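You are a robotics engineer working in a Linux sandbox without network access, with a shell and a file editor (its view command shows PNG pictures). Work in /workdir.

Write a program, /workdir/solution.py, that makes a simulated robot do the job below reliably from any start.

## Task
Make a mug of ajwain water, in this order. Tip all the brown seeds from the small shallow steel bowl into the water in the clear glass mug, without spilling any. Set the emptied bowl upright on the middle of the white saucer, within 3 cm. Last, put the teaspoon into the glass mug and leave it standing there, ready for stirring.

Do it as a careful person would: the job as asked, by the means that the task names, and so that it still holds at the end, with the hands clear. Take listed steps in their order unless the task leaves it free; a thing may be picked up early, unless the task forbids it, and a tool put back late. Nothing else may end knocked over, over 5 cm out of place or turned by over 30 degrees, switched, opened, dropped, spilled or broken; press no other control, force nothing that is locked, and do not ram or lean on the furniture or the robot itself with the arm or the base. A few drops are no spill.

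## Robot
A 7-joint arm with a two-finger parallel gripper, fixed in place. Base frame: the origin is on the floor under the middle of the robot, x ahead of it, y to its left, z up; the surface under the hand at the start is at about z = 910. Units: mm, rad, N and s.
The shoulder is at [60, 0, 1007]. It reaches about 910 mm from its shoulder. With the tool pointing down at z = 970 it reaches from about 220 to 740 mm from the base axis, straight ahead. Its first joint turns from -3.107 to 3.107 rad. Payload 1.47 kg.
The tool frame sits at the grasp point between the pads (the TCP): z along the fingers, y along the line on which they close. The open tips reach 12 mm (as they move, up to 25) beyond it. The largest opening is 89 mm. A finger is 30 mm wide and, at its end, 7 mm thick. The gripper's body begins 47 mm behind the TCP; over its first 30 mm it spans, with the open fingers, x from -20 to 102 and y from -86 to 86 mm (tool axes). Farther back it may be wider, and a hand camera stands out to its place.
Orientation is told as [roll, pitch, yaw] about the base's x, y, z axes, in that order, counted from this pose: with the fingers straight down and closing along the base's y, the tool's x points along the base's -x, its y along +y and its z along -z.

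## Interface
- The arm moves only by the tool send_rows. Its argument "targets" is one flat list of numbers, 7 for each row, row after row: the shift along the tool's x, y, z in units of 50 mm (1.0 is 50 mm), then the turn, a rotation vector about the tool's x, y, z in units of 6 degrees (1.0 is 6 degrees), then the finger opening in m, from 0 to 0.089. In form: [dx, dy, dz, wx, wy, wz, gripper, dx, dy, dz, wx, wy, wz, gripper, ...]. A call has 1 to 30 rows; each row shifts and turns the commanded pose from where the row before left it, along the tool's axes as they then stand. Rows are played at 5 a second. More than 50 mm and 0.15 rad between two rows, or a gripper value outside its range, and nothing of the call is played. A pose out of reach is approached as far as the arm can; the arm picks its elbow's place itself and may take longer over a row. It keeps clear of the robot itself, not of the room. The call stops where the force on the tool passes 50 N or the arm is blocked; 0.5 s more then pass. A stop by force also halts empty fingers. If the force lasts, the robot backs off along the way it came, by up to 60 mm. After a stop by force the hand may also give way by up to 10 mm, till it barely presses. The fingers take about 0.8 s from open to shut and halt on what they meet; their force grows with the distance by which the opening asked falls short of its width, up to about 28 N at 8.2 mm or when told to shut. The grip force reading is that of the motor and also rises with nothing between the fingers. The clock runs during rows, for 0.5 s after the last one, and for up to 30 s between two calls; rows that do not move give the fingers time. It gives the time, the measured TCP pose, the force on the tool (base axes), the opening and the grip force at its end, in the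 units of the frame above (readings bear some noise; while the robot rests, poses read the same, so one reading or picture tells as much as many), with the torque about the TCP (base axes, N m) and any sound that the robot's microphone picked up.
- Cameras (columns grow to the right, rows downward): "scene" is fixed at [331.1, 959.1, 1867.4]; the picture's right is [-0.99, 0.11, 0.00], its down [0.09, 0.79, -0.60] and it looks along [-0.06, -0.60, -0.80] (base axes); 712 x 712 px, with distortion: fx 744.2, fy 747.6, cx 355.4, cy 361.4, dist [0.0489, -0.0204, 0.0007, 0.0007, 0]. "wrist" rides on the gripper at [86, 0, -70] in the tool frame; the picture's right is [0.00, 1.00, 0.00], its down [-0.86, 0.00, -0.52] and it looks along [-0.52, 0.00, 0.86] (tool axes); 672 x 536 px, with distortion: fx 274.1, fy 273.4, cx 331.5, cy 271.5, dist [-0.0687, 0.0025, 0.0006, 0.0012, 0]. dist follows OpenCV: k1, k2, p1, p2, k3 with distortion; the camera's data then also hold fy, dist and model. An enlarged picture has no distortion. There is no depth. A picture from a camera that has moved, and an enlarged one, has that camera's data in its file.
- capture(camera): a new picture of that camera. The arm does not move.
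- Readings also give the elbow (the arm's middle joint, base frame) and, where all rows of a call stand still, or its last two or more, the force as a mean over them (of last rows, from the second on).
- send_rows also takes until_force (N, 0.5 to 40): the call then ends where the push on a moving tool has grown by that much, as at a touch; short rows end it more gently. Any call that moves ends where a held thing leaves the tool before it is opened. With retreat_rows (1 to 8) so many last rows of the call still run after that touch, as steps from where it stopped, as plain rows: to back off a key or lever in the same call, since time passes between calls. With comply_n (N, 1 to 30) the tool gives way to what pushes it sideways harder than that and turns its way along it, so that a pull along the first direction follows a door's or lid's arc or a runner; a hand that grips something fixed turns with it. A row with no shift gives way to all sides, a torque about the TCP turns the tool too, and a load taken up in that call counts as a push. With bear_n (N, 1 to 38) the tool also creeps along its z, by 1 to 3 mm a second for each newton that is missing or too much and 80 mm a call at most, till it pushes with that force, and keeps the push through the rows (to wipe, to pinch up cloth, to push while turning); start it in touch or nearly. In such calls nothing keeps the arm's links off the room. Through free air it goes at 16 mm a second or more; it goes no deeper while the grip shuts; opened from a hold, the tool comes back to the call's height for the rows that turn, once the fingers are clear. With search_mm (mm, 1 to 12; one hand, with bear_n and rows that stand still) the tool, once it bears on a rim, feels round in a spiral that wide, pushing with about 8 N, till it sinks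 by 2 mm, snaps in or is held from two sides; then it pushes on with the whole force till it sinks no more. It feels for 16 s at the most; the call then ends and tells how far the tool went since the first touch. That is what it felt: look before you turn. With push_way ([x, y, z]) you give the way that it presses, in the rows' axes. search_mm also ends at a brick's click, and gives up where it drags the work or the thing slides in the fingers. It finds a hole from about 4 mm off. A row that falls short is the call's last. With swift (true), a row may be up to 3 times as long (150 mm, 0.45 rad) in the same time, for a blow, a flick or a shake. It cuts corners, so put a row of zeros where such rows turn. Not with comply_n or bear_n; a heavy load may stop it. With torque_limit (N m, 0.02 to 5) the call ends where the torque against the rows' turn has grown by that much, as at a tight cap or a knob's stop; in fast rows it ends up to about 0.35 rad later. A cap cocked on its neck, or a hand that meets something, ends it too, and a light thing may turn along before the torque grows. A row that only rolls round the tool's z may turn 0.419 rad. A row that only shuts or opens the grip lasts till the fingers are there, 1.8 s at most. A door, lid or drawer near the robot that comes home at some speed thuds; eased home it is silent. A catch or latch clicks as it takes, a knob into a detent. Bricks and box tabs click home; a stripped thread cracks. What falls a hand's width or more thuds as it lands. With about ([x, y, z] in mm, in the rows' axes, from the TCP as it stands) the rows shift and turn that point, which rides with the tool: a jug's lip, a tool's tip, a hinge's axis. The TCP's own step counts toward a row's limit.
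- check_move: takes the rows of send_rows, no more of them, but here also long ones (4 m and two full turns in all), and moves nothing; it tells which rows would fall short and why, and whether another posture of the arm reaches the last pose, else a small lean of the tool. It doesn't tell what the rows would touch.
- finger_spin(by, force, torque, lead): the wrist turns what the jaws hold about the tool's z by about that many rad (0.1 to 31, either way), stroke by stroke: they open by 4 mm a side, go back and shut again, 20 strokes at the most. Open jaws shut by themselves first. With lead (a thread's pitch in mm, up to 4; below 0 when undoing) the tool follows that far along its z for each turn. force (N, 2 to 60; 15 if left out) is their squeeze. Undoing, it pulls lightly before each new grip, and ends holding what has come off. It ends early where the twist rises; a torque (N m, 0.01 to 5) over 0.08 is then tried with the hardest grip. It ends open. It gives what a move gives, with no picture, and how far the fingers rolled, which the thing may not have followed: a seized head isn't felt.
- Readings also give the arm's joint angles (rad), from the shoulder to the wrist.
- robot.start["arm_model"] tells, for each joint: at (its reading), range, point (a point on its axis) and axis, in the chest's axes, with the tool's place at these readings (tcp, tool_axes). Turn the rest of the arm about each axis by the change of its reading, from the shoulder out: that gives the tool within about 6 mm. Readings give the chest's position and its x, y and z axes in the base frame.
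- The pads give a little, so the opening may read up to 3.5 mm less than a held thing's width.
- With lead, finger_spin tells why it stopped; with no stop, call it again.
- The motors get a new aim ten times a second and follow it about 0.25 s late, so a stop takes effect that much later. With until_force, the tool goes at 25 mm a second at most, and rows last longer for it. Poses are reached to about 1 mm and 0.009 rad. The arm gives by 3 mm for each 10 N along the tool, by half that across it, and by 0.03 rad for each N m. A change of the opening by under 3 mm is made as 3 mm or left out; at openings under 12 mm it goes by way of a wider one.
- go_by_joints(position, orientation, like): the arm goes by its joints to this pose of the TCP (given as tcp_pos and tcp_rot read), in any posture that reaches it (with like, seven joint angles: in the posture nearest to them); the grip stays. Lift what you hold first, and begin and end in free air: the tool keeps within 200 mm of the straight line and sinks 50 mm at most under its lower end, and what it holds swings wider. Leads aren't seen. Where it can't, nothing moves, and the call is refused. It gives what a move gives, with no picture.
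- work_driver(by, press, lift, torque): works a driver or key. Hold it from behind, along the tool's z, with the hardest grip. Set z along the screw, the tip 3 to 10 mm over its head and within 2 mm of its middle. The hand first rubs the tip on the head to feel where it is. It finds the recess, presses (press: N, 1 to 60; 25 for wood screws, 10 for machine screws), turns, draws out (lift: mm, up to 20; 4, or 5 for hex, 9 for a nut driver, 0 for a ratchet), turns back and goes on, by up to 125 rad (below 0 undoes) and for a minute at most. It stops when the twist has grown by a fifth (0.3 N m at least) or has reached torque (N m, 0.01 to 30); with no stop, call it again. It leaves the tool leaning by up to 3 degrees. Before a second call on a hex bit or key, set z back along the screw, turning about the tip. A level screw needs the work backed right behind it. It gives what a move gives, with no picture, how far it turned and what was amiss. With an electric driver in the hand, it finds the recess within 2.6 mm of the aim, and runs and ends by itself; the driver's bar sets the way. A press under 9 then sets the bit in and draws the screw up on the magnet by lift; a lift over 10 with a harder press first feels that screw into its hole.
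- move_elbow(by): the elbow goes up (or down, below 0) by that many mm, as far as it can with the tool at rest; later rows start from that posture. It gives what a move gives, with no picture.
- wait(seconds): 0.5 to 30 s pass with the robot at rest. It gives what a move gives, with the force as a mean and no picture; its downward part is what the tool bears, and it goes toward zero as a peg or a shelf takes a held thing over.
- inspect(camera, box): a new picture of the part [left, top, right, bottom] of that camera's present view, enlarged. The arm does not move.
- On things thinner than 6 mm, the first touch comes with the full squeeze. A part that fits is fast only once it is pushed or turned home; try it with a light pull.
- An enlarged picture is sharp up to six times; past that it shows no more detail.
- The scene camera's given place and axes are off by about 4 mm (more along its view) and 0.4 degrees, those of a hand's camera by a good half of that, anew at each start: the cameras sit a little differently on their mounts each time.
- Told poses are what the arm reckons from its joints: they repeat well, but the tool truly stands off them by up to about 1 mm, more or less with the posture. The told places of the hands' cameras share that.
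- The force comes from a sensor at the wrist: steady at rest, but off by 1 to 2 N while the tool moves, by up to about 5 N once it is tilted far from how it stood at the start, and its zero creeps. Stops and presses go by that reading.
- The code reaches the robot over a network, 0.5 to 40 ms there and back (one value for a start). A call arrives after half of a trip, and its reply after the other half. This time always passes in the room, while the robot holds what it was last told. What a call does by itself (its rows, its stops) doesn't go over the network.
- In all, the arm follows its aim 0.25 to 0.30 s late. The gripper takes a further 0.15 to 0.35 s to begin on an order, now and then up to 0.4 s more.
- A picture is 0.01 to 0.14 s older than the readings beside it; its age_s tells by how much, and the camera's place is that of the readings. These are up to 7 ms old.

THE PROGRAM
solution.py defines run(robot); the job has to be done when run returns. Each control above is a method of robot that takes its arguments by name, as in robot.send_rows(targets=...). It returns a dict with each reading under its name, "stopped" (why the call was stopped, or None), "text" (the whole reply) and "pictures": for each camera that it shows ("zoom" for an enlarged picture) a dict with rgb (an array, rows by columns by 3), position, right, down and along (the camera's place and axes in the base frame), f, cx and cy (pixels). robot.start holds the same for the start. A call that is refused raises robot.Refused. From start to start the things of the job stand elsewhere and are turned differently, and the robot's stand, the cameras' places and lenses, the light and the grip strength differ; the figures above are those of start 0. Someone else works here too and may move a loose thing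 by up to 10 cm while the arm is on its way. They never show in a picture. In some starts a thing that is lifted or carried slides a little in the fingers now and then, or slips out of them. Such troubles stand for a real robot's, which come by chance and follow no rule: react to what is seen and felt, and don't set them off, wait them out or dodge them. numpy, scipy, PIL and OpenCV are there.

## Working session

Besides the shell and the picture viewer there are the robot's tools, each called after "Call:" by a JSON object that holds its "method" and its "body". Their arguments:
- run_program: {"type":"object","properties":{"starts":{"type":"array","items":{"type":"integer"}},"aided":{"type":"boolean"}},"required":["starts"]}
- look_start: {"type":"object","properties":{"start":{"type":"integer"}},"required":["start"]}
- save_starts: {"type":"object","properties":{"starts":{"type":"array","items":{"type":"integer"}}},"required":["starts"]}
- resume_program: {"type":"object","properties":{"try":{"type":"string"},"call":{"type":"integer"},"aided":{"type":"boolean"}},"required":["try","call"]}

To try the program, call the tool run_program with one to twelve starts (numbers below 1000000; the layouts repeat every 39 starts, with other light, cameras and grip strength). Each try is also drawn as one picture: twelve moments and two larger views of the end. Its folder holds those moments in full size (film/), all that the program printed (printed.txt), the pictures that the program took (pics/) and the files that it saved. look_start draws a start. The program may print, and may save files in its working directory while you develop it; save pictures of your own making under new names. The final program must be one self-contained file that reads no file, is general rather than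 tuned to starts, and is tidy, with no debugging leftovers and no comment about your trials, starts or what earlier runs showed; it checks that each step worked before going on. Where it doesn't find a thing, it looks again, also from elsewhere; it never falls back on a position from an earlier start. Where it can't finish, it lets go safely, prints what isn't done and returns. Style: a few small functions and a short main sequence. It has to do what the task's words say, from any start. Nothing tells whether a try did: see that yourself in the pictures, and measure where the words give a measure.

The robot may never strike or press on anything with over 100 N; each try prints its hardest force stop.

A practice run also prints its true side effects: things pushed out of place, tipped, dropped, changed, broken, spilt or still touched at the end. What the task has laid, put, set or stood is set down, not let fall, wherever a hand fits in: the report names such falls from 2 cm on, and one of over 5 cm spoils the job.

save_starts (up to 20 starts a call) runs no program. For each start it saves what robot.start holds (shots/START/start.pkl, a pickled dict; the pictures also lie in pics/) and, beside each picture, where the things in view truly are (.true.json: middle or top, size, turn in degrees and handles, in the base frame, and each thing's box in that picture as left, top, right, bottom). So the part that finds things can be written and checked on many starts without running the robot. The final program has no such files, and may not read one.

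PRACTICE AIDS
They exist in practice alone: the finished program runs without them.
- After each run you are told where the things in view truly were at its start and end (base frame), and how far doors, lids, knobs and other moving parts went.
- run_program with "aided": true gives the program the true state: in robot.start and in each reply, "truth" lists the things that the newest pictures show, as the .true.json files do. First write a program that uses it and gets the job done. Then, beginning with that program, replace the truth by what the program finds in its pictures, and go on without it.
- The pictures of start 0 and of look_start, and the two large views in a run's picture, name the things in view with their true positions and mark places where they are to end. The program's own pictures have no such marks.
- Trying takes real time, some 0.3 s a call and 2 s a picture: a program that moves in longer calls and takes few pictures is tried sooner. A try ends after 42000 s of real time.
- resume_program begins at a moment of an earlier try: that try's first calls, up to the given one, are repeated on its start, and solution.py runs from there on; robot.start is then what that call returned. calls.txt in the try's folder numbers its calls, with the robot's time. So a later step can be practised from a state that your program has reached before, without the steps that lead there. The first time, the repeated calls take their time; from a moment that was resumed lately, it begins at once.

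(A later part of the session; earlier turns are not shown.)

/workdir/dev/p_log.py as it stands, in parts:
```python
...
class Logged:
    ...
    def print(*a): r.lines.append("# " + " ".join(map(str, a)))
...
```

```bash
cd /workdir; cat dev/p_task.py
```

```text
# ---------------------------------------------------------------- grips and paths

HEADINGS = deg(np.arange(0, 360, 15))
ON_SAUCER = shift(6.5 * Z)
SOLIDS = {"bowl": np.r_[disc(45, 39), disc(28, 0)], "spoon": np.array(list(product((-75, 75), (-8, 8), (2, 14))))}
BALLS = {"bowl": np.array([(0, 0, 36, 42.0)]), "spoon": np.array([(60, 0, 8, 16.0), (0, 0, 10, 8), (-65, 0, 2, 8)])}
SURVEY_STOPS = [*((bearing, 390, 42, 0) for bearing in range(100, -51, -25)),
                *((bearing, 290, 20, 0) for bearing in range(-35, 86, 30)), (60, 400, 30, -45), (15, 400, 30, 45)]
LOOK_TILT, LAST_TILT = deg(45), deg(115)
SAG = deg(12)  # how far a bowl that is pinched askew may turn in the fingers


def survey_pose(bearing, reach, tilt, twist):
    pose = shift(60 * X) @ turn(Z, deg(bearing)) @ shift([reach, 0, HIGH])
    return pose @ turn(Z, deg(twist)) @ turn(Y, -deg(tilt)) @ DOWN


def bowl_grip(side, pitch, height):
    """The tool in the bowl's frame, pinching the wall on its +x side down to a height; pitch raises the camera."""
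    corner = -15 * np.sign(pitch) * X
    tips = shift([26 + 0.37 * height, 0, height]) @ turn(Y, deg(20)) @ turn(Z, side * np.pi / 2) @ DOWN
    return tips @ shift(corner + 4 * pitch * Z) @ turn(Y, pitch) @ shift(-corner - TIP * Z)


def spoon_grip(pitch, twist):
    """The tool in the spoon's frame, with the fingertips on the counter astride the handle."""
    tips = shift([-26 + 34 * pitch, 0, 15 * abs(np.sin(pitch))])
    return tips @ turn(Y, -pitch) @ shift(TIP * Z) @ turn(Z, twist) @ DOWN


def tipped(heading, drift, lip, tilt):
    """The bowl in the mug's frame, tilted about a lip that stays just over the mug's middle."""
    height = MUG_HEIGHT + np.interp(tilt, deg([45, 55, 70]), [32, 22, 15])
    edge = turn(Z, heading + drift * (tilt - LOOK_TILT)) @ shift(np.multiply.outer(height, Z) + 11 * X)
    return edge @ turn(Y, -tilt) @ shift([BOWL_RADIUS, 0, -BOWL_HEIGHT]) @ turn(Z, lip)


def stood(lean):
    """The spoon in the mug's frame, with its tip just off the mug's floor."""
    return shift([32 * np.tan(lean), 0, 12]) @ turn(Y, np.pi / 2 - lean) @ shift([-SPOON_HALF, 0, -11])


# A way is a series of poses of the load (or of the empty tool) in the frame of the thing aimed at.
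# From its first two poses that thing is looked at once more. Each way comes with a cost of its own.

def pouring_ways(side, headings=HEADINGS):
    options = np.array(list(product(headings, (-0.9, -0.45, 0, 0.45, 0.9), side * deg([-30, 0, 30, 60, 90]))))
    ways = tipped(*options.T[..., None], np.r_[LOOK_TILT, np.linspace(deg(55), LAST_TILT, 9)])
    ways[:, 0] = lifted(ways[:, 0], 25)
    awkward = np.interp(side * options[:, 2], deg([-30, 0, 30, 60, 90]), [10, 1, 0, 1, 4])
    return ways, awkward + 2 * np.abs(options[:, 1])


def standing_ways(pitch, twist):
    """The mug is looked at with the hand pitched forward, and from the side if the handle would hide it."""
    looks = [[(70, side, 115), (45, side, 105)] for side in (90, -90)] if twist else [[(40, 0, 115), (0, 0, 95)]]
    pitched, ways = spoon_grip(deg(30), twist) @ inv(spoon_grip(pitch, twist)), []
    for heading, lean, offsets in product(HEADINGS, deg([14, 22]), looks):
        end = stood(lean)
        ways.append(turn(Z, heading) @ [*shift(offsets) @ end @ pitched, lifted(end, 95), end])
    return np.array(ways)


def looking_ways():
    """The empty hand over the mug, clear of a standing spoon, with the camera looking in."""
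    poses = [shift([-back, 0, 200]) @ turn(Y, -deg(tilt)) @ DOWN for tilt, back in ((0, 30), (25, 95), (50, 125))]
    return (turn(Z, HEADINGS)[:, None] @ poses).reshape(-1, 1, 4, 4)


def akin(ways, number):
    """Which ways begin with much the same turn of the hand as this one."""
    return gap(ways[number, 0], ways[:, 0])[1] < 0.6


def setting_ways(ends):
    return np.stack([lifted(ends, 115), lifted(ends, 50), ends], 1)


# ---------------------------------------------------------------- finding and reaching things

class Cook:
    """Knows where the things stand and what the hand holds, and brings the hand to them."""

    def __init__(self, robot):
        self.robot, self.arm, self.mount, self.surveys = robot, Arm(robot), np.eye(4), 0
        self.outlines, self.things, self.clutter = dict(OUTLINES), {}, None
        self.load, self.style, self.gripped, self.held = None, None, np.eye(4), np.eye(4)

    def look(self):
        """Takes a picture; a held bowl is measured in it, as it may have slid or turned in the fingers."""
        picture, tool = self.robot.capture(camera="wrist")["pictures"]["wrist"], self.arm.measured
        sight = picture, tool, self.arm.reply["width"], self.mount
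        if self.load == "bowl":
            turns = shift(19 * Z) @ turn(self.gripped[1, :3], np.linspace(0, SAG, 4)) @ shift(-19 * Z)
            view, frames = View(*sight), tool @ lifted(self.gripped, np.arange(-4.0, 28, 2))[:, None] @ turns
            score, pose = best_of(match([view], OUTLINES["bowl"], frame, 1)[0] for frame in frames.reshape(-1, 4, 4))
            print("held", round(score, 2), np.round(apply(inv(tool) @ pose, 19 * Z[None])[0] - apply(self.gripped, 19 * Z[None])[0], 1), np.degrees(gap(inv(tool) @ pose, self.gripped)[1]).round())  #D
            if score < 0.45:
                raise Trouble("the bowl does not sit right in the fingers")
            self.held = inv(tool) @ pose
        return View(*sight, apply(self.held, SOLIDS[self.load]) if self.load else None)

    def working_side(self):
        """Left (1) or right (-1): where the known things stand, or else where the scene camera is aimed."""
        scene = self.robot.start["pictures"]["scene"]
        eye, along = np.array(scene["position"]), np.array(scene["along"])
        aim = eye + along * (COUNTER - eye[2]) / along[2]
        if self.things:
            return np.copysign(1, sum(pose[1, 3] for pose in self.things.values()))
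        return np.copysign(1, aim[1]) * (-1) ** self.surveys

    def sweep(self):
        """Views of the whole counter, from other places each time."""
        arm, views, side, skew = self.arm, [], self.working_side(), (0, -12, -6)[self.surveys % 3]
        arm.set_grip(OPEN)
        arm.unwind(survey_pose(60 * side, 390, 42, 0))
        for bearing, reach, tilt, twist in SURVEY_STOPS:
            arm.travel(survey_pose(side * (bearing + skew), reach, tilt, side * twist))
            views.append(self.look())
        arm.set_grip(AJAR)
        self.mount, self.surveys = calibrate(views), self.surveys + 1
        return views

    def search(self, views, kind, frame, reach):
        """Scores and poses of the best fits within the arm's reach; the mug is favoured where it last stood."""
        headings = deg(np.arange(0, 360, 4)) if kind == "spoon" else (0.0,)
        fits = match(views, self.outlines[kind], frame, reach, 2.0, headings)
        if kind == "mug" and kind in self.things:
            fits = [(score + 0.2 * (gap(pose, self.things[kind])[0] < 15), pose) for score, pose in fits]
        return [(score * (np.hypot(*place(pose)[:2]) < 900), pose) for score, pose in fits]

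    def survey(self):
        """Finds the things and the clutter round them."""
        views = self.sweep()
        for kind in ("bowl", "mug", "saucer", "spoon"):
            score, pose = best_of(self.search(views, kind, AREA, 850))
            print("survey", kind, sorted([(round(float(s), 2), *place(p)[:2].astype(int).tolist()) for s, p in self.search(views, kind, AREA, 850)])[::-1][:2])  #D
            if score > 0.72:
                self.things[kind] = pose
        tumblers = [pose for score, pose in self.search(views, "tumbler", AREA, 850) if score > 0.75]
        self.clutter = clutter_heights(views)
        for kind, pose in [*self.things.items(), *product(["tumbler"], tumblers)]:
            self.clutter = without(self.clutter, kind, pose)
        for pose in tumblers:
            if gap(pose, self.things.get("mug", AREA))[0] > 30:
                self.clutter = with_added(self.clutter, "tumbler", pose)

    def where(self, kind):
        if kind not in self.things:
            raise Trouble(f"the {kind} is not to be seen")
        return self.things[kind]

    def confirm(self, kind, within=10):
        """Tells whether the thing still stands where it was, and refines its pose."""
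        view, last = self.look(), self.where(kind)
        headings = deg(np.arange(-6, 7, 1.5)) if kind == "spoon" else (0.0,)
        score, pose = match([view], view.shown(self.outlines[kind], last), last, within + 2, 1.0, headings)[0]
        print("confirm", kind, round(score, 2), np.round(place(pose)[:2], 1), round(gap(pose, self.things[kind])[0], 1))  #D
        if score < 0.6 or gap(pose, last)[0] > within:
            return False
        self.things[kind] = pose
        return True

    def go(self, kind, ways, cost=0):
        """Goes to the first pose of the best way, and gives that way's number."""
        number = self.plan(kind, ways, cost)
        self.arm.travel(self.goals(kind, ways[number, 0]), step=30)
        return number

    def find_again(self, kind):
        """Looks for a thing that has been moved, from here and from either side."""
        here, views = self.arm.pose @ self.held, [self.look()]
        inward = np.arctan2(-here[1, 3], -here[0, 3])
        for side in (1, -1):
            steps = shift(turn(Z, inward + side * deg([40, 70, 100, 130]))[:, :3, 0] * 90 + 40 * Z)
            self.go(kind, (inv(self.where(kind)) @ steps @ here)[:, None])
            views.append(self.look())
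        score, pose = best_of(self.search(views, kind, self.where(kind), 150))
        print("again", kind, round(score, 2), np.round(place(pose)[:2], 1))  #D
        if score < 0.65:
            raise Trouble(f"the {kind} is gone")
        self.things[kind] = pose

    def goals(self, kind, poses):
        """The tool poses that bring the load to these poses in a thing's frame."""
        return self.where(kind) @ poses @ inv(self.held)

    def room(self, kind):
        """Distance to the nearest obstacle on a grid in space; the load and the thing to be touched are none."""
        heights = self.clutter
        for other, pose in self.things.items():
            if other == "mug" or other not in (kind, self.load):
                heights = with_added(heights, other, pose)
        return CELL * (ndimage.distance_transform_edt(LEVELS > heights[..., None]) - 0.3)

    def costs(self, room, goals):
        """The paths from here through each series of goals, and what they cost in strain and crowding."""
        paths = np.concatenate([self.arm.arc(goals[:, 0], 10), goals[:, 1:]], 1)
        cost, wrists = self.arm.strain(paths)
        cost += crowding(room, apply(paths, HAND[:, :3]), HAND[:, 3]) + crowding(room, wrists[:, :, None], 55)
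        if self.load:
            balls = BALLS[self.load]
            cost += crowding(room, apply(paths[:, :10] @ self.held, balls[:, :3]), balls[:, 3])
        return paths, cost

    def outlook(self, grip, ways, cost=0):
        """What the best of these ways to the mug would cost with this grip."""
        return np.min(cost + self.costs(self.room("mug"), self.where("mug") @ ways @ grip)[1])

    def plan(self, kind, ways, cost):
        """The number of the cheapest way that the arm can follow."""
        paths, effort = self.costs(self.room(kind), self.goals(kind, ways))
        for tried, number in enumerate(np.argsort(cost + effort)[:20]):
            if effort[number] < 300 and self.arm.can_follow(paths[number]):
                print("plan", kind, number, "tried", tried, "effort", round(effort[number], 1), "total", round((cost + effort)[number], 1))  #D
                return number
        raise Trouble(f"there is no free way to the {kind}")

    def approach(self, kind, ways, cost=0):
        """Goes to the second pose of the best way, following the thing if it is moved. Gives the way's number."""
        for failures in range(5):
            number = self.go(kind, ways, cost)
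            for stage in (1, 2):
                if not self.confirm(kind):
                    self.arm.move(self.goals(kind, ways[number, 0]), step=20)
                    self.find_again(kind)
                    break
                if not self.arm.can_follow(self.goals(kind, ways[number, stage:])):
                    break
                if stage == 2:
                    return number
                self.arm.move(self.goals(kind, ways[number, 1]), step=20)
            cost = cost + 10 * failures * akin(ways, number)
        raise Trouble(f"the {kind} could not be approached")

    def pick_up(self, kind, grip, style):
        """Shuts the fingers on a thing and lifts it."""
        self.arm.set_grip(SHUT)
        if not 3 < self.arm.reply["width"] < 13:
            raise Trouble(f"the fingers missed the {kind}")
        self.arm.holding, self.load, self.style = True, kind, style
        self.held = self.gripped = inv(grip)
        self.arm.move(lifted(self.arm.pose, 115), step=15)

    def put_down(self, seat):
        """Lowers the load from above a seat till that takes its weight, and lets go."""
        end = seat @ inv(self.held)
        self.arm.move(lifted(end, 25), step=10)
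        if not self.arm.move(lifted(end, -12), step=2.5, touch=2):
            raise Trouble(f"nothing took the weight of the {self.load}")
        self.things[self.load] = seat
        self.release()

    def release(self):
        self.load, self.held = None, np.eye(4)
        with suppress(Trouble):
            self.arm.set_grip(LOOSE)
            self.arm.move(self.arm.pose @ shift(-45 * Z), step=12)
        self.arm.grip = AJAR

    def free_hand(self):
        """Puts whatever is held back where it stood, and takes the hand away."""
        if self.arm.holding:
            self.arm.withdraw()
            self.held = self.gripped
            with suppress(Trouble):
                self.go(self.load, setting_ways(np.eye(4)[None]))
                self.put_down(self.where(self.load))
        if not self.arm.holding:
            self.release()
        self.arm.withdraw()


# ---------------------------------------------------------------- the job

def take_bowl(cook, to_pour):
    """Pinches the bowl's wall: deeply and fit for pouring if it is full, higher up otherwise."""
    styles, height = list(product((1, -1), deg([0, 15, 30]))), 13 if to_pour else 20
    grips = np.array([turn(Z, HEADINGS) @ bowl_grip(*style, height) for style in styles]).reshape(-1, 4, 4)
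    cost = np.array([60 * pitch ** 2 for _, pitch in styles])
    if to_pour:
        cost += [cook.outlook(bowl_grip(side, max(pitch - SAG, 0), height), *pouring_ways(side))
                 for side, pitch in styles]
    print("styles", np.round(cost))  #D
    ways = np.stack([lifted(grips, 115), grips @ shift(-45 * Z), grips], 1)
    number = cook.approach("bowl", ways, np.repeat(cost, len(HEADINGS)))
    if cook.arm.move(cook.goals("bowl", grips[number]), step=5, touch=4):
        raise Trouble("the fingers met something on their way to the bowl")
    style, heading = styles[number // len(HEADINGS)], HEADINGS[number % len(HEADINGS)]
    cook.things["bowl"] = cook.where("bowl") @ turn(Z, heading)
    cook.pick_up("bowl", bowl_grip(*style, height), style)
    cook.look()


def tip_seeds(cook):
    """Tilts the bowl slowly about its lip over the mug, and sees that it is empty."""
    arm = cook.arm
    if cook.load != "bowl":
        take_bowl(cook, to_pour=True)
    ways, cost = pouring_ways(cook.style[0])
    number = cook.approach("mug", ways, cost)
    path = cook.goals("mug", ways[number])
    cook.outlines["mug"] = OUTLINES["mug"][:2]  # floating seeds hide the mug's floor
    try:
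        arm.move(*path[1:], swing=0.035)
        arm.move(*[path[-1]] * 5)
    finally:
        arm.back_along(path)
    if seeds_in(cook.look(), arm.measured @ cook.held):
        raise Trouble("seeds are left in the bowl")


def bowl_is_set(cook):
    return gap(cook.where("bowl"), cook.where("saucer") @ ON_SAUCER)[0] < 20


def set_bowl(cook):
    """Lowers the bowl onto the saucer till it touches, and sees that it stands in the middle."""
    if cook.load != "bowl":
        if bowl_is_set(cook):
            return
        take_bowl(cook, to_pour=False)
    ways = setting_ways(ON_SAUCER @ turn(Z, HEADINGS))
    number = cook.approach("saucer", ways)
    cook.put_down(cook.where("saucer") @ ways[number, -1])
    cook.arm.move(lifted(cook.arm.pose, 60))
    if not (cook.confirm("bowl", 25) and cook.confirm("saucer", 25) and bowl_is_set(cook)):
        raise Trouble("the bowl is not to be seen on the saucer's middle")


def take_spoon(cook):
    """Feels for the counter on both sides of the handle, and pinches it."""
    arm, styles = cook.arm, list(product(deg([30, 15, 0, -15]), (0, np.pi)))
    grips = np.array([spoon_grip(*style) for style in styles])
    cost = np.array([twist - 3 * pitch + cook.outlook(grip, standing_ways(pitch, twist))
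                     for (pitch, twist), grip in zip(styles, grips)])
    print("styles", np.round(cost))  #D
    number = cook.approach("spoon", np.stack([lifted(grips, 115), lifted(grips, 35), grips], 1), cost)
    grip = cook.goals("spoon", grips[number])
    if arm.move(lifted(grip, 6), step=5, touch=4) or not cook.confirm("spoon", 5):
        raise Trouble("the spoon is not between the fingers")
    if not arm.move(lifted(grip, -5), step=1.5, touch=2.5):
        raise Trouble("the fingertips did not reach the counter beside the spoon")
    cook.pick_up("spoon", grips[number], styles[number])


def stand_spoon(cook):
    """Lowers the spoon, tip first, to the mug's floor and lets it lean on the rim."""
    if cook.load != "spoon":
        take_spoon(cook)
    arm, ways = cook.arm, standing_ways(*cook.style)
    number = cook.approach("mug", ways)
    over, end = cook.goals("mug", ways[number, 2:])
    arm.move(over, step=15)
    if arm.move(end, step=4, touch=2.5) and gap(arm.pose, end)[0] > 12:
        arm.move(over, step=15)
        raise Trouble("the spoon met something on its way into the mug")
    cook.release()
    del cook.things["spoon"]
    arm.withdraw()


def spoon_stands(cook):
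    """Looks into the mug, from up to four sides."""
    ways, cost = looking_ways(), 0
    for _ in range(4):
        cost = cost + 30 * akin(ways, cook.go("mug", ways, cost))
        if spoon_in(cook.look(), cook.where("mug")):
            return True
    return False


def check_spoon(cook):
    """Sees that the spoon is in the mug, fetching it again if it is not, and takes the hand clear."""
    if not spoon_stands(cook):
        stand_spoon(cook)
        raise Trouble("the spoon was not in the mug")
    cook.arm.withdraw()


def achieve(cook, words, step, tries):
    """Tries a step till it works; after a failure the hand is freed and the counter is surveyed anew."""
    for count in range(tries):
        try:
            if (count or not cook.things) and not cook.load:
                cook.survey()
            step(cook)
            return True
        except Trouble as trouble:
            print(f"Trouble while trying to {words}: {trouble}.")
            cook.free_hand()
    return False


STEPS = [("tip the seeds into the mug", tip_seeds, 8), ("set the bowl on the saucer", set_bowl, 8),
         ("stand the spoon in the mug", stand_spoon, 8), ("see that the spoon stands there", check_spoon, 2)]


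def run(robot):
    cook = Cook(robot)
    robot.cook = cook  #D
    for number, step in enumerate(STEPS):
        if not achieve(cook, *step):
            print("Not done:", "; ".join(words for words, _, _ in STEPS[number:]))
            return
    print("The ajwain water is ready for stirring.")
```

```bash
cd /workdir; cat dev/p_vision.py dev/p_map.py; cat dev/build.sh dev/final.sh dev/lg.sh
```

```text
# ---------------------------------------------------------------- seeing

def blur(image, sigma):
    return cv2.GaussianBlur(image, (0, 0), sigma)


def square(reach, cell):
    """A square grid of points about the origin of the xy plane."""
    steps = cell * np.arange(-int(reach / cell), int(reach / cell) + 1)
    return np.stack(np.meshgrid(steps, steps, [0.0], indexing="ij"), -1)[:, :, 0]


def oval(a, b):
    angle = np.linspace(0, 2 * np.pi, 400)
    return a * np.cos(angle) + 1j * b * np.sin(angle)


def stroke(*corners):
    return np.concatenate([np.linspace(a, b, 100, endpoint=False) for a, b in zip(corners, corners[1:])])


def raised(curve, height):
    return np.c_[curve.real, curve.imag, np.full(len(curve), height)]


def disc(radius, height):
    return raised(oval(radius, radius)[::10], height)


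# Each thing's frame lies on the counter under its middle; a spoon's x points to its tip.
# An outline is a list of (height, curve as complex numbers, how strongly that edge shows).
BOWL_RADIUS, BOWL_HEIGHT, MUG_HEIGHT, SPOON_HALF = 43.0, 38.5, 90.0, 74.5
HANDLE = stroke(22 + 2.7j, -70 + 5.5j, -SPOON_HALF, -70 - 5.5j, 22 - 2.7j)
OUTLINES = {
    "bowl": [(BOWL_HEIGHT, oval(BOWL_RADIUS, BOWL_RADIUS), 0.9)],
    "mug": [(MUG_HEIGHT, oval(37, 37), 0.6), (55, oval(36, 36), 0.4), (10, oval(38, 38), 0.45)],
    "saucer": [(20, oval(74.5, 74.5), 0.9)],
    "spoon": [(6, HANDLE, 0.8), (11, 50 + oval(24.5, 16), 0.7)],
    "tumbler": [(93, oval(37, 37), 0.8)],
}


class View:
    """A picture of the wrist camera, with the mask of what the hand and its load leave clear."""

    def __init__(self, picture, tool, width, mount, load=None):
        self.camera, self.tool, self.mount = picture, tool, mount
        self.told = shift(picture["position"])
        self.told[:3, :3] = np.transpose([picture["right"], picture["down"], picture["along"]])
        colour = picture["rgb"].astype(np.float32) + 10
        self.shade, self.brown = np.log(colour.mean(axis=2)), np.log(colour[..., 0] / colour[..., 2])
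        self.clear = np.ones_like(self.shade)
        half = width / 2
        tip = TIP - 13 * (half / 44.5) ** 3
        finger = [(half - 2, tip + 3), (half + 10, tip + 3), (half + 18, tip - 35), (half - 2, tip - 40)]
        knuckle = [(half - 2, tip - 35), (half + 20, tip - 35), (half + 52, -50), (0, -50)]
        solids = [[(x, side * y, z) for x in (-deep, deep) for y, z in part]
                  for side in (-1, 1) for deep, part in ((18, finger), (14, knuckle))]
        solids += [list(product((-20, 24), (-62, 62), (-44, -90)))] + ([] if load is None else [load])
        for solid in solids:
            corners = self.pixels(apply(tool, np.array(solid, float))).astype(np.int32)
            cv2.fillConvexPoly(self.clear, cv2.convexHull(corners), 0)

    def pixels(self, points):
        camera, local = self.camera, apply(inv(self.told @ self.mount), points)
        x, y = (np.clip(local[..., k] / np.maximum(local[..., 2], 1), -1.8, 1.8).astype(np.float32) for k in (0, 1))
        (k1, k2, p1, p2, k3), r2 = map(float, camera["dist"]), x * x + y * y
        gain = 1 + r2 * (k1 + r2 * (k2 + r2 * k3))
        column = float(camera["f"]) * (x * gain + 2 * p1 * x * y + p2 * (r2 + 2 * x * x)) + float(camera["cx"])
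        row = float(camera["fy"]) * (y * gain + p1 * (r2 + 2 * y * y) + 2 * p2 * x * y) + float(camera["cy"])
        return np.stack([column, row], -1)

    def sample(self, points, *images):
        pixels = self.pixels(points)
        return [cv2.remap(image, pixels, None, cv2.INTER_LINEAR) for image in images]

    def shown(self, outline, pose):
        """The first part of an outline, and those of its other parts that are mostly in sight."""
        return outline[:1] + [(height, curve, usual) for height, curve, usual in outline[1:]
                              if self.sample(apply(pose, raised(curve, height))[None], self.clear)[0].mean() > 0.7]


def calibrate(views):
    """Corrects the camera's seat on its mount so that all views agree on the counter's grain."""
    side = np.sign(sum(view.tool[1, 3] for view in views))
    points, grains = apply(shift([400, 250 * side, COUNTER]), square(500, 6.0)), []
    for view in views:
        grain = blur(view.shade, 2) - blur(view.shade, 6)
        grains.append(cv2.erode(view.clear, np.ones((15, 15))) * grain / np.sqrt(blur(grain * grain, 8) + 1e-4))

    def agreement(error):
        for view in views:
            view.mount = shift(2.5 * error[:3]) @ turn(deg(0.25) * error[3:])
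        laid = np.array([view.sample(points, grain)[0] for view, grain in zip(views, grains)], float)
        return np.sum(laid.sum(axis=0) ** 2) / np.sum(laid ** 2) - 0.002 * error @ error

    fit = optimize.minimize(lambda x: -agreement(x), np.zeros(6), tol=1e-3, options={"eps": 0.03, "maxiter": 25})
    agreement(fit.x)
    return views[0].mount


def edge_field(views, points):
    """On a grid of points: the views' mean edge direction (as a doubled angle), and whether any view sees there."""
    total, count = 0, 0
    for view in views:
        shade, clear = view.sample(points, view.shade, view.clear)
        clear = cv2.erode(clear, np.ones((5, 5)))
        dx, dy = cv2.Sobel(shade, -1, 0, 1), cv2.Sobel(shade, -1, 1, 0)
        direction = blur(dx * dx - dy * dy, 0.8) + 1j * blur(2 * dx * dy, 0.8)
        total, count = total + clear * direction / (blur(dx * dx + dy * dy, 0.8) + 0.01), count + clear
    least = min(len(views), 2)
    return total / np.maximum(count, least), np.minimum(count / least, 1)


def match(views, outline, frame, reach, cell=1.0, headings=(0.0,)):
    """Scores (about 1 for a plain fit) and poses of an outline, shifted and turned in the frame's xy plane."""
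    margin = int(max(np.abs(curve).max() for _, curve, _ in outline) / cell) + 2
    grid = square(reach + margin * cell, cell)
    size, inner = (fft.next_fast_len(len(grid)),) * 2, np.s_[margin:len(grid) - margin, margin:len(grid) - margin]
    fields = [fft.fft2(edge_field(views, apply(frame, grid + height * Z)), size) for height, _, _ in outline]
    best, turned = np.zeros((2,) + grid[inner].shape[:2])
    for heading in headings:
        fits = []
        for field, (_, curve, usual) in zip(fields, outline):
            curve = curve * np.exp(1j * heading) / cell
            step, kernels = np.gradient(curve), np.zeros((2,) + size, np.complex64)
            cells = -np.rint(curve.real).astype(int), -np.rint(curve.imag).astype(int)
            np.add.at(kernels[0], cells, -np.conj(step) ** 2 / np.abs(step) / np.abs(step).sum())
            np.add.at(kernels[1], cells, np.abs(step) / np.abs(step).sum())
            fit, seen = fft.ifft2(field * fft.fft2(kernels)).real
            fits.append(fit[inner] / np.maximum(seen[inner], 0.6) / usual)
        score = 0.7 * np.min(fits, axis=0) + 0.3 * np.mean(fits, axis=0)
        best, turned = np.maximum(best, score), np.where(score > best, heading, turned)
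    peaks = best == ndimage.maximum_filter(best, int(40 / cell))
    order = np.argsort(-best[peaks])[:12]
    return list(zip(best[peaks][order], frame @ shift(grid[inner][peaks][order]) @ turn(Z, turned[peaks][order])))


def best_of(fits):
    return max(fits, key=lambda fit: fit[0])


def seeds_in(view, bowl):
    """Whether some of the bowl's inside is brown and speckled."""
    inside = np.stack([disc(radius, np.interp(radius, [25, 40], [4, 32])) for radius in range(4, 34, 2)])
    speckle = blur(np.abs(view.shade - cv2.medianBlur(view.shade, 5)), 2)
    seedy = np.sqrt(speckle) * (blur(view.brown, 2) - np.median(view.brown))
    print("seeds", np.percentile(view.sample(apply(bowl, inside), seedy)[0], 90))  #D
    return np.percentile(view.sample(apply(bowl, inside), seedy)[0], 90) > 0.07


def spoon_in(view, mug):
    """Whether a handle is seen to cut across the brown layer of seeds in the mug."""
    rings = apply(mug, np.stack([raised(oval(radius, radius)[::5], 57) for radius in (14, 18, 22, 26)]))
    brown, clear = view.sample(rings, view.brown, view.clear)
    spokes = ndimage.uniform_filter1d(brown.mean(axis=0), 3, mode="wrap")
    print("stripe", round(clear.min(), 2), round(np.median(spokes), 2), round(spokes.min() / np.median(spokes), 2))  #D
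    return clear.min() > 0.9 and spokes.min() < 0.4 * np.median(spokes)


# ---------------------------------------------------------------- clutter

AREA, REACH, CELL = shift([300, 0, COUNTER]), 1000, 8.0
FLOOR_PLAN = apply(AREA, square(REACH, CELL))
LEVELS = np.arange(0, 400, CELL)
CYLINDERS = {"bowl": (44, 39), "mug": (62, 90), "saucer": (75, 20), "spoon": (40, 12), "tumbler": (40, 94)}
# Balls (x, y, z, radius) in the tool frame: fingers, knuckles, body, its box, camera and wrist.
HAND = np.array([(0, 16, 0, 14), (0, -16, 0, 14), (0, 42, -48, 22), (0, -42, -48, 22), (0, 22, -68, 26),
                 (0, -22, -68, 26), (0, 15, -100, 36), (0, -15, -100, 36), (-42, 0, -105, 28), (86, 0, -70, 24),
                 (0, 0, -145, 46), (0, 0, -195, 48), (0, 0, -250, 55)], float)


def on_plan(image, points, cell):
    cells = ((points - place(AREA) + REACH) / cell)[..., [1, 0]]
    return cv2.remap(np.uint8(image), cells.astype(np.float32), None, cv2.INTER_NEAREST) > 0


def bare_counter(views, cell):
    """For each view, the cells in which it shows the grain that the other views agree on for the counter."""
    points, grains = apply(AREA, square(REACH, cell)), []
    for view in views:
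        shade, clear = view.sample(points, view.shade, view.clear)
        grain = blur(shade, 1) - blur(shade, 3)
        grains.append(cv2.erode(clear, np.ones((7, 7))) * grain / np.sqrt(blur(grain * grain, 2) + 1e-5))
    total = sum(grains)
    likeness = [blur(grain * (total - grain), 5) / np.sqrt(blur((total - grain) ** 2, 5) + 0.5) for grain in grains]
    enough = 0.62 * np.percentile(likeness, 99.35)
    return [cv2.morphologyEx(np.uint8(like > enough), cv2.MORPH_OPEN, np.ones((13, 13))) for like in likeness]


def clutter_heights(views, cell=2.0):
    """Over each cell of the floor plan, the lowest height through which a view sees bare counter."""
    heights = np.full(FLOOR_PLAN.shape[:2], LEVELS[-1])
    for (view, bare), level in product(zip(views, bare_counter(views, cell)), LEVELS):
        eye = place(view.told @ view.mount)
        behind = eye + (FLOOR_PLAN - eye) * (eye[2] - COUNTER) / (eye[2] - COUNTER - level)
        heights[on_plan(bare, behind, cell) & (heights > level)] = level
    patches, _ = ndimage.label(heights == 0)
    counter = patches == np.bincount(patches[patches > 0], minlength=1).argmax()
    past_front_edge = np.any([on_plan(counter, share * FLOOR_PLAN, CELL) for share in np.linspace(0, 1, 60)], axis=0)
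    return ndimage.grey_dilation(ndimage.grey_opening(heights * past_front_edge, 3), 5)


def distance_from(pose):
    return np.linalg.norm((FLOOR_PLAN - place(pose))[..., :2], axis=-1)


def without(heights, kind, pose):
    """The heights with a funnel cut out where a known thing stands."""
    return np.minimum(heights, np.maximum(4 * (distance_from(pose) - CYLINDERS[kind][0] - 15), 0))


def with_added(heights, kind, pose):
    radius, height = CYLINDERS[kind]
    return np.maximum(heights, height * (distance_from(pose) < radius))


def crowding(room, centres, radii):
    """A cost for each set of balls that rises steeply as they come near to anything."""
    cells = np.moveaxis((centres - FLOOR_PLAN[0, 0]) / CELL, -1, 0)
    clearance = ndimage.map_coordinates(room, cells, order=1, mode="nearest") - radii
    return np.sum(np.max(20 * np.exp(-clearance / 10) + np.exp(-clearance / 40), axis=1), axis=-1)
cd /workdir; cat dev/p_motion.py dev/p_vision.py dev/p_map.py dev/p_task.py dev/p_log.py > solution.py; python3 -c "import solution"
cd /workdir; cat dev/p_motion.py dev/p_vision.py dev/p_map.py dev/p_task.py | grep -v '  #D$' > solution.py; python3 -c "import solution"
# compact log: lg.sh run [from] [to]
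grep -v PIC /workdir/runs/$1/log.txt | sed -e 's/np.float64//g' -e 's/ q=\[[^]]*\]//' -e 's/<approach//' -e 's/<tip_seeds//' -e 's/<stand_spoon//' -e 's/<set_bowl//' -e 's/ ff=[0-9.]*//' | cut -c1-170 | sed -n "${2:-1},${3:-999}p"
```

```bash
cd /workdir; ls runs | tail -20; ls runs/029_start109 runs/029_start70 runs/030_start109; cat runs/029_start109/printed.txt; cat runs/029_start70/printed.txt; cat dev/p_log.py; head -c 3000 runs/030_start109/log.txt
```

```text
027_start94
027_start95
028_start20
028_start21
028_start22
028_start23
028_start24
028_start25
028_start26
028_start27
028_start28
028_start29
028_start30
028_start31
029_start109
029_start134
029_start59
029_start61
029_start70
030_start109
runs/029_start109:
calls.txt
film
film.png
pics
printed.txt
solution.py

runs/029_start70:
calls.txt
film
film.png
pics
printed.txt
solution.py

runs/030_start109:
calls.txt
film
film.png
log.pkl
log.txt
pics
printed.txt
solution.py
Trouble while trying to tip the seeds into the mug: the arm fell short of its aim.
Trouble while trying to tip the seeds into the mug: the arm fell short of its aim.
Trouble while trying to tip the seeds into the mug: stopped in row 3: the arm was blocked (forearm on something outside); the commanded pose is now the measured one.
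Trouble while trying to tip the seeds into the mug: stopped in row 2: the arm was blocked (forearm on something outside); the commanded pose is now the measured one.
Trouble while trying to tip the seeds into the mug: the arm fell short of its aim.
Trouble while trying to tip the seeds into the mug: the arm fell short of its aim.
Trouble while trying to tip the seeds into the mug: the arm fell short of its aim.
Trouble while trying to tip the seeds into the mug: the arm fell short of its aim.
Not done: tip the seeds into the mug; set the bowl on the saucer; stand the spoon in the mug; see that the spoon stands there
Trouble while trying to tip the seeds into the mug: the arm fell short of its aim.
Trouble while trying to tip the seeds into the mug: stopped in row 3: the arm was blocked (forearm on something outside); the commanded pose is now the measured one.
Trouble while trying to tip the seeds into the mug: stopped in row 2: the arm was blocked (forearm on something outside); the commanded pose is now the measured one.
Trouble while trying to tip the seeds into the mug: the arm fell short of its aim.
Trouble while trying to tip the seeds into the mug: the arm fell short of its aim.
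Trouble while trying to tip the seeds into the mug: the arm fell short of its aim.
Trouble while trying to tip the seeds into the mug: the arm fell short of its aim.
Trouble while trying to tip the seeds into the mug: the arm fell short of its aim.
Not done: tip the seeds into the mug; set the bowl on the saucer; stand the spoon in the mug; see that the spoon stands there

import pickle, sys, os
class Logged:
    """Development wrapper: logs calls and stores pictures with the truth."""
    def __init__(s, robot):
        s._r = robot; s.start = robot.start; s.Refused = robot.Refused; s.known = {}; s.all = {}; s.log = []; s.last = robot.start; s.n = 0; s.lines=[]
        s.note(robot.start)
    def note(s, r):
        for t in r.get("truth", []):
            if "centre" in t:
                s.known[t["name"]] = t; s.all[(t["name"], t["yaw"] if t["name"] == "steel tumbler" and 0 else 0, round(t["centre"][1] / 300) if t["name"] == "steel tumbler" else 0)] = t
    def __getattr__(s, name):
        def call(**kw):
            r = getattr(s._r, name)(**kw); s.n += 1; s.note(r)
            f = sys._getframe(1); names = []
            while f and f.f_code.co_name not in ("run", "<module>", "achieve"): names.append(f.f_code.co_name); f = f.f_back
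            where = "<".join(n for n in names if n not in ("move", "look", "job", "call", "sweep", "approach", "go"))
            if "tcp_pos" in r:
                s.last = r
                extra = [l[:110] for l in r["text"].split("\n") if not l.startswith(("time_s", "tcp_", "contact_f", "moment", "width", "finger_f", "joint", "elbow", "chest", "mean f"))]
                if "survey" not in where or extra: s.lines.append(f"{s.n} {where} t={r['time_s']} p={r['tcp_pos']} F={r['contact_force']} w={r['width']} ff={r['finger_force']} q={np.round(r['joint angles'],2).tolist()} {extra or ''}")
            elif name == "check_move":
                if "would fall short" in r: s.lines.append(f"{s.n} {where} check: {r['text'][:200]}")
            for cam, p in r.get("pictures", {}).items():
                s.log.append(dict(n=s.n, where=where, cam=cam, view={k: v for k, v in p.items() if k != "rgb"}, jpg=cv2.imencode(".png", p["rgb"])[1], truth=dict(s.known), seen=[t["name"] for t in r.get("truth", [])], tcp_pos=s.last["tcp_pos"], tcp_rot=s.last["tcp_rot"], width=s.last["width"], mount=s.cook.mount, held=s.cook.held, load=s.cook.load, things=dict(s.cook.things)))
                k = s.known
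                if "survey" not in where: s.lines.append(f"{s.n} {where} PIC " + " ".join(f"{n[-5:]}={k[n]['centre']},{k[n]['yaw']},{k[n]['tilt']}" for n in ("seed bowl", "glass mug", "saucer", "teaspoon") if n in k))
            return r
        return call

_say, job = print, run
def run(robot):
    r = Logged(robot)
    global print
    def print(*a): r.lines.append("# " + " ".join(map(str, a)))
    try:
        job(r)
    except Exception as e:
        import traceback; r.lines.append(traceback.format_exc()); _say("EXC", repr(e))
    finally:
        pickle.dump(dict(pics=r.log, all=r.all, start={k: v for k, v in robot.start.items() if k != "pictures"}), open("log.pkl", "wb"))
        open("log.txt", "w").write("\n".join(r.lines) + "\n")
        for l in r.lines:
            if l.startswith(("# Trouble", "# Not", "# again")): _say(l)
3 travel<survey t=5.3 p=[252.4, -337.9, 1250.1] F=[-0.3, 0.5, -0.1] w=88.9 ff=0.2 q=[-0.97, -0.75, -0.05, 2.18, -0.06, 0.98, 0.05] ["out of reach, approached as far as the arm can: row 2 (row 2: the arm would meet the robot's body; short by 13"]
# Trouble while trying to tip the seeds into the mug: the arm fell short of its aim.
4 set_grip<release<free_hand t=7.4 p=[252.2, -338.1, 1250.1] F=[-0.2, 0.6, -0.2] w=18.0 ff=0.1 q=[-0.97, -0.75, -0.05, 2.18, -0.07, 0.98, 0.05] 
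5 release<free_hand t=8.2 p=[251.5, -336.8, 1252.0] F=[-0.5, 0.3, -0.4] w=18.0 ff=0.0 q=[-0.97, -0.75, -0.05, 2.17, -0.07, 0.99, 0.05] ["out of reach, approached as far as the arm can: row 1 (row 1: the arm would meet the robot's body; short by 8."]
6 withdraw<free_hand t=9.5 p=[251.3, -336.9, 1301.5] F=[-0.3, 0.3, -0.3] w=28.1 ff=0.0 q=[-0.96, -0.68, -0.05, 1.98, -0.06, 1.11, 0.05] 
7 withdraw<free_hand t=11.0 p=[251.0, -336.8, 1250.2] F=[-0.4, 0.5, -0.5] w=28.1 ff=0.0 q=[-1.44, -0.78, 0.21, 2.17, 0.32, 1.02, -0.25] 
10 travel<survey t=15.7 p=[252.0, -338.3, 1250.2] F=[-0.5, 0.5, 0.0] w=88.9 ff=0.1 q=[-0.98, -0.75, -0.04, 2.17, -0.07, 0.99, 0.05] ["out of reach, approached as far as the arm can: row 2 (row 2: the arm would meet the robot's body; short by 13"]
# Trouble while trying to tip the seeds into the mug: the arm fell short of its aim.
11 set_grip<release<free_hand t=18.0 p=[251.9, -338.2, 1250.2] F=[-0.3, 0.4, 0.0] w=18.0 ff=0.0 q=[-0.98, -0.75, -0.04, 2.17, -0.07, 0.99, 0.05] 
12 release<free_hand t=18.7 p=[251.0, -336.9, 1252.5] F=[-0.3, 0.4, -0.2] w=18.0 ff=0.0 q=[-0.98, -0.75, -0.04, 2.17, -0.07, 0.99, 0.05] ["out of reach, approached as far as the arm can: row 1 (row 1: the arm would meet the robot's body; short by 8."]
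13 withdraw<free_hand t=20.1 p=[251.2, -336.4, 1301.5] F=[-0.4, 0.4, -0.2] w=28.1 ff=0.0 q=[-0.97, -0.68, -0.04, 1.98, -0.07, 1.12, 0.05] 
14 withdraw<free_hand t=21.6 p=[251.3, -336.2, 1249.8] F=[-0.3, 0.5, 0.2] w=28.1 ff=0.1 q=[-1.46, -0.78, 0.22, 2.17, 0.32, 1.03, -0.25] 
17 travel<survey t=26.2 p=[252.3, -337.7, 1250.0] F=[-0.2, 0.4, 0.1] w=88.9 ff=0.1 q=[-0.98, -0.75, -0.04, 2.17, -0.06, 0.98, 0.05] ["out of reach, approached as far as the arm can: row 2 (row 2: the arm would meet the robot's body; short by 13"]
# Trouble while trying to tip the seeds into the mug: the arm fell short of its aim.
18 set_grip<release<free_hand t=28.8 p=[252.3, -337.9, 1250.0] F=[-0.6, 0.4, 0.0] w=18.0 ff=0.1 q=[-0.98, -0.75, -0.04, 2.17, -0.07, 0.98, 0.05] 
19 release<free_hand t=29.5 p=[251.8, -336.4, 1252.6] F=[-0.3, 0.2, -0.1] w=18.0 ff=0.0 q=[-0.98, -0.75, -0.04, 2.17, -0.07, 0.99, 0.05] ["out of reach, approached as far as the arm can: row 1 (row 1: the arm would meet the robot's body; short by 8."]
20 withdraw<free_hand t=30.8 p=[251.2, -336.2, 1301.8] F=[-0.5, 0.6, -0.3] w=28.4 ff=0.0 q=[-0.97, -0.68, -0.04, 1.98, -0.06, 1.12, 0.05] 
21 withdraw<free_hand t=32.4 p=[251.6, -336.4, 1249.3] F=[-0.1, 0.3, 0.0] w=28.1 ff=0.0 q=[-1.45, -0.78, 0.22, 2.17, 0.32, 1.
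```

```bash
cd /workdir; cat runs/029_start109/calls.txt | cut -c1-220 | head -120
```

```text
1 1.4 s send_rows
2 4.4 s go_by_joints
3 5.3 s send_rows
4 7.8 s send_rows
5 8.6 s send_rows
6 9.9 s send_rows
7 11.4 s send_rows
8 13.5 s send_rows
9 15.2 s go_by_joints
10 16.1 s send_rows
11 18.2 s send_rows
12 19.0 s send_rows
13 20.3 s send_rows
14 21.8 s send_rows
15 24.0 s send_rows
16 26.1 s send_rows
17 28.6 s send_rows
18 31.5 s send_rows
19 31.5 s capture
20 33.7 s send_rows
21 33.7 s capture
22 35.8 s send_rows
23 35.8 s capture
24 38.0 s send_rows
25 38.0 s capture
26 40.2 s send_rows
27 40.2 s capture
28 42.3 s send_rows
29 42.3 s capture
30 44.6 s send_rows
31 44.6 s capture
32 46.6 s send_rows
33 46.6 s capture
34 48.5 s send_rows
35 48.5 s capture
36 50.5 s send_rows
37 50.5 s capture
38 52.5 s send_rows
39 52.5 s capture
40 54.4 s send_rows
41 54.4 s capture
42 58.2 s send_rows
43 58.2 s capture
44 61.6 s send_rows
45 61.6 s capture
46 63.9 s send_rows
47 87.3 s check_move
48 92.6 s send_rows
49 92.6 s capture
50 92.7 s check_move
51 94.0 s send_rows
52 94.0 s capture
53 94.0 s check_move
54 96.4 s send_rows
55 98.3 s send_rows
56 100.4 s send_rows
57 100.4 s capture
58 101.1 s check_move
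59 107.7 s send_rows
60 109.2 s send_rows
61 109.2 s capture
62 109.3 s check_move
63 110.5 s send_rows
64 110.5 s capture
65 110.6 s check_move
66 117.1 s send_rows
67 118.3 s send_rows
68 119.2 s send_rows
69 120.5 s send_rows
70 122.0 s send_rows
71 123.7 s send_rows
72 124.7 s send_rows
73 125.2 s check_move
74 128.8 s send_rows
75 128.8 s capture
76 128.9 s check_move
77 130.0 s send_rows
78 130.0 s capture
79 130.1 s check_move
80 136.6 s send_rows
81 137.5 s send_rows
82 140.0 s send_rows
83 141.3 s send_rows
84 143.3 s send_rows
85 143.6 s check_move
86 150.2 s send_rows
87 152.3 s send_rows
88 154.6 s send_rows
89 157.3 s send_rows
90 159.1 s send_rows
91 160.4 s send_rows
92 161.7 s send_rows
93 163.1 s send_rows
94 164.4 s send_rows
95 165.9 s send_rows
96 168.0 s send_rows
97 171.1 s go_by_joints
98 172.1 s send_rows
99 174.4 s send_rows
100 175.1 s send_rows
101 176.5 s send_rows
102 178.1 s send_rows
103 180.3 s send_rows
104 181.6 s go_by_joints
105 182.5 s send_rows
106 184.9 s send_rows
107 185.6 s send_rows
108 186.9 s send_rows
109 188.5 s send_rows
110 190.6 s send_rows
111 192.0 s go_by_joints
112 192.9 s send_rows
113 195.4 s send_rows
114 196.2 s send_rows
115 197.5 s send_rows
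116 199.0 s send_rows
117 201.3 s send_rows
118 203.0 s go_by_joints
119 203.9 s send_rows
120 206.5 s send_rows
```

Call:
{"method": "look_start", "body": {"start": 109}}

```text
time_s: 0.0
tcp_pos: [236.6, -311.8, 1250.6]
tcp_rot: [0.0, 0.0, 0.0]
contact_force: [0.0, 0.0, 0.0]
moment: [0.0, 0.0, 0.0]
width: 88.9
finger_force: 0.0
joint angles: [-1.061, -0.215, 0.005, 1.426, 0.0, 1.93, 2.086]
elbow: [55.2, 10.1, 1304.1]
chest position: [0.2, 0.0, 1007.0]
chest axes: [[1.0, 0.0002, 0.0], [-0.0002, 1.0, 0.0], [0.0, 0.0, 1.0]]
pictures: runs/031_start109/pics/000_scene.png, runs/031_start109/pics/000_wrist.png
```

View /workdir/runs/031_start109/pics/000_scene.png

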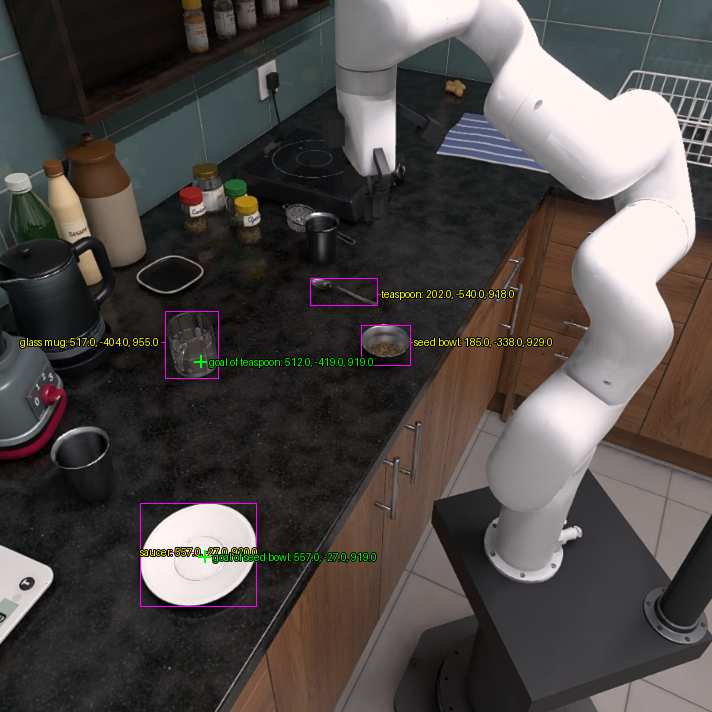

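View /workdir/runs/029_start109/film.png

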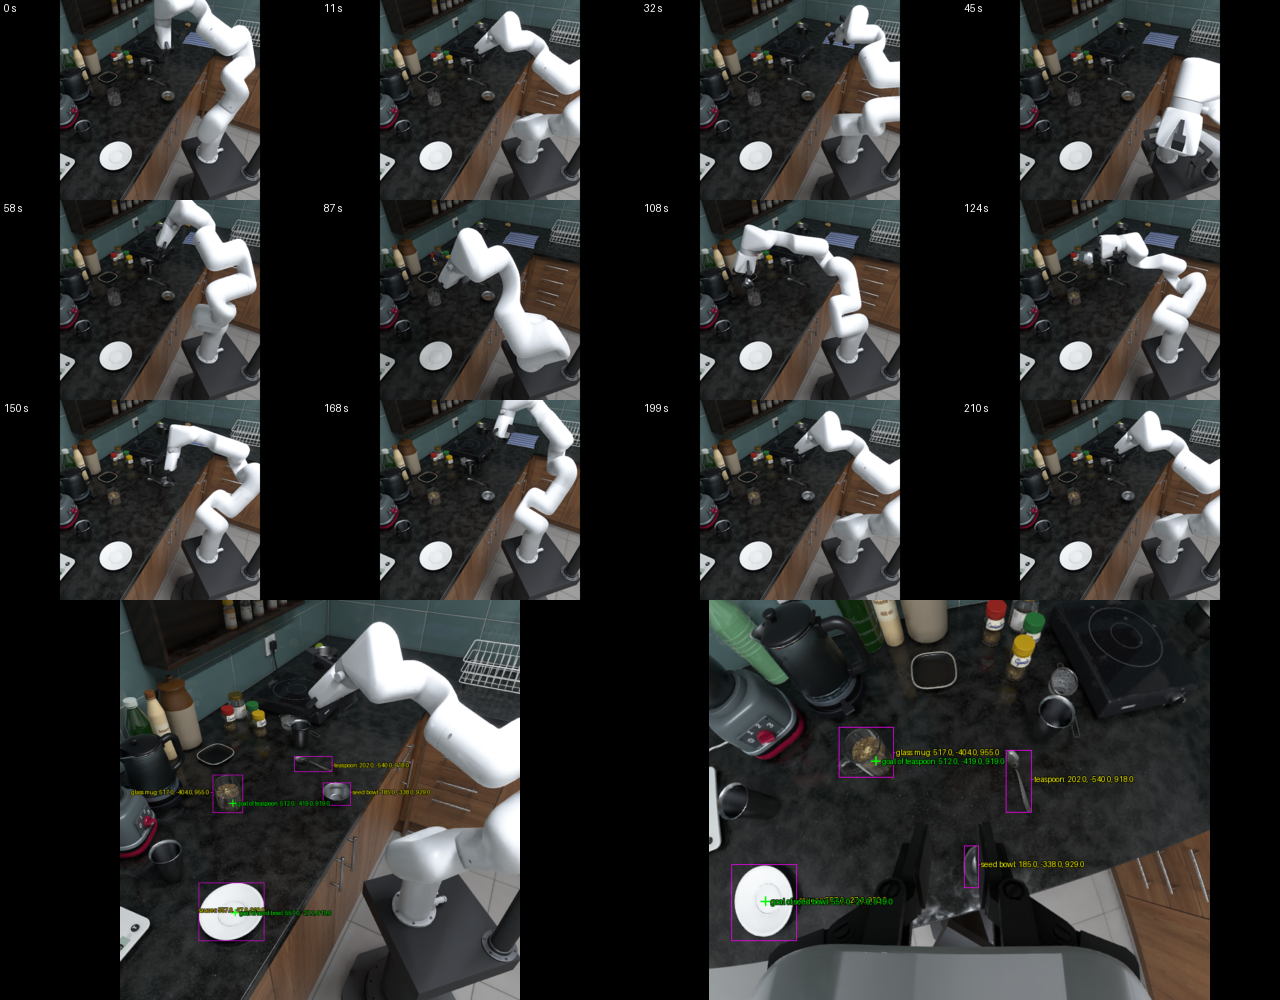

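```bash
cd /workdir; ls shots; cat > solution.py <<'E'
def run(robot):
    print(robot.start["text"])
E
```

```text
0
1
10
11
12
13
14
15
16
17
18
19
2
3
4
5
6
7
8
9
```

Call:
{"method": "resume_program", "body": {"try": "029_start109", "call": 66}}

```text
start 109: the program ran to its end; ended at 117 s after 0 calls; force stops 0; side effects: seed bowl tipped; seed bowl is still touched; picture: runs/032_start109/film.png
truly, at the start (base frame, mm): seed bowl middle [185.0, -338.0, 929.0], turned -167.0 degrees; glass mug middle [517.0, -404.0, 955.0], turned 70.0 degrees; saucer middle [557.0, -27.0, 920.0], turned 146.0 degrees; teaspoon middle [202.0, -540.0, 918.0], turned -45.0 degrees; glass mug top [512.0, -419.0, 919.0], turned 70.0 degrees
truly, at the end (base frame, mm): seed bowl middle [522.0, -411.0, 1064.0], turned -128.0 degrees; glass mug middle [517.0, -404.0, 955.0], turned 70.0 degrees; saucer middle [557.0, -27.0, 920.0], turned 146.0 degrees; teaspoon middle [202.0, -540.0, 918.0], turned -45.0 degrees; glass mug top [512.0, -419.0, 919.0], turned 70.0 degrees; kettle switch middle [633.0, -489.0, 948.0], turned to 0.0 degrees (shut 0.0, open 14.0); kettle lid middle [722.0, -530.0, 1105.0], turned to -0.0 degrees (shut 0.0, open 82.0); kettle middle [699.0, -547.0, 1014.0], turned -143.0 degrees; grinder dial middle [731.0, -333.0, 982.0], turned to 0.0 degrees (shut 0.0, open 144.0); kettle base middle [725.0, -528.0, 921.0], turned -143.0 degrees; grinder jar middle [819.0, -340.0, 1109.0], turned 70.0 degrees; steel tumbler middle [686.0, -191.0, 957.0], turned -135.0 degrees; grinder jar lid middle [811.0, -362.0, 1172.0], turned 70.0 degrees; black dish middle [527.0, -701.0, 917.0], turned -144.0 degrees; mixer grinder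 middle [811.0, -362.0, 988.0], turned -110.0 degrees; bottle cap middle [743.0, -706.0, 1153.0], turned -115.0 degrees
truly, parts that move: grinder dial turns from 0 (shut) to 144 (open) degrees: 0 at the start, 0 to 0 on the way, 0 at the end; right counter cupboard door turns from 0 (shut) to 108 (open) degrees: 0 at the start, 0 to 0 on the way, 0 at the end; kettle switch turns from 0 (shut) to 14 (open) degrees: 0 at the start, 0 to 0 on the way, 0 at the end; kettle lid turns from 0 (shut) to 82 (open) degrees: -0 at the start, -0 to -0 on the way, -0 at the end
time_s: 116.8
tcp_pos: [491.9, -419.9, 1094.0]
tcp_rot: [1.557, 0.005, -1.309]
contact_force: [-0.2, 0.4, -0.1]
moment: [-0.02, 0.08, -0.05]
width: 6.8
finger_force: 27.8
joint angles: [-2.224, 1.583, 1.74, 1.995, -0.258, 0.515, -2.784]
elbow: [-77.0, -264.0, 1012.1]
joints allow a turn about the tool's z of: [6.283, -0.698]
chest position: [0.2, 0.0, 1007.0]
chest axes: [[1.0, 0.0, 0.0], [0.0, 1.0, 0.0], [0.0, 0.0, 1.0]]
```

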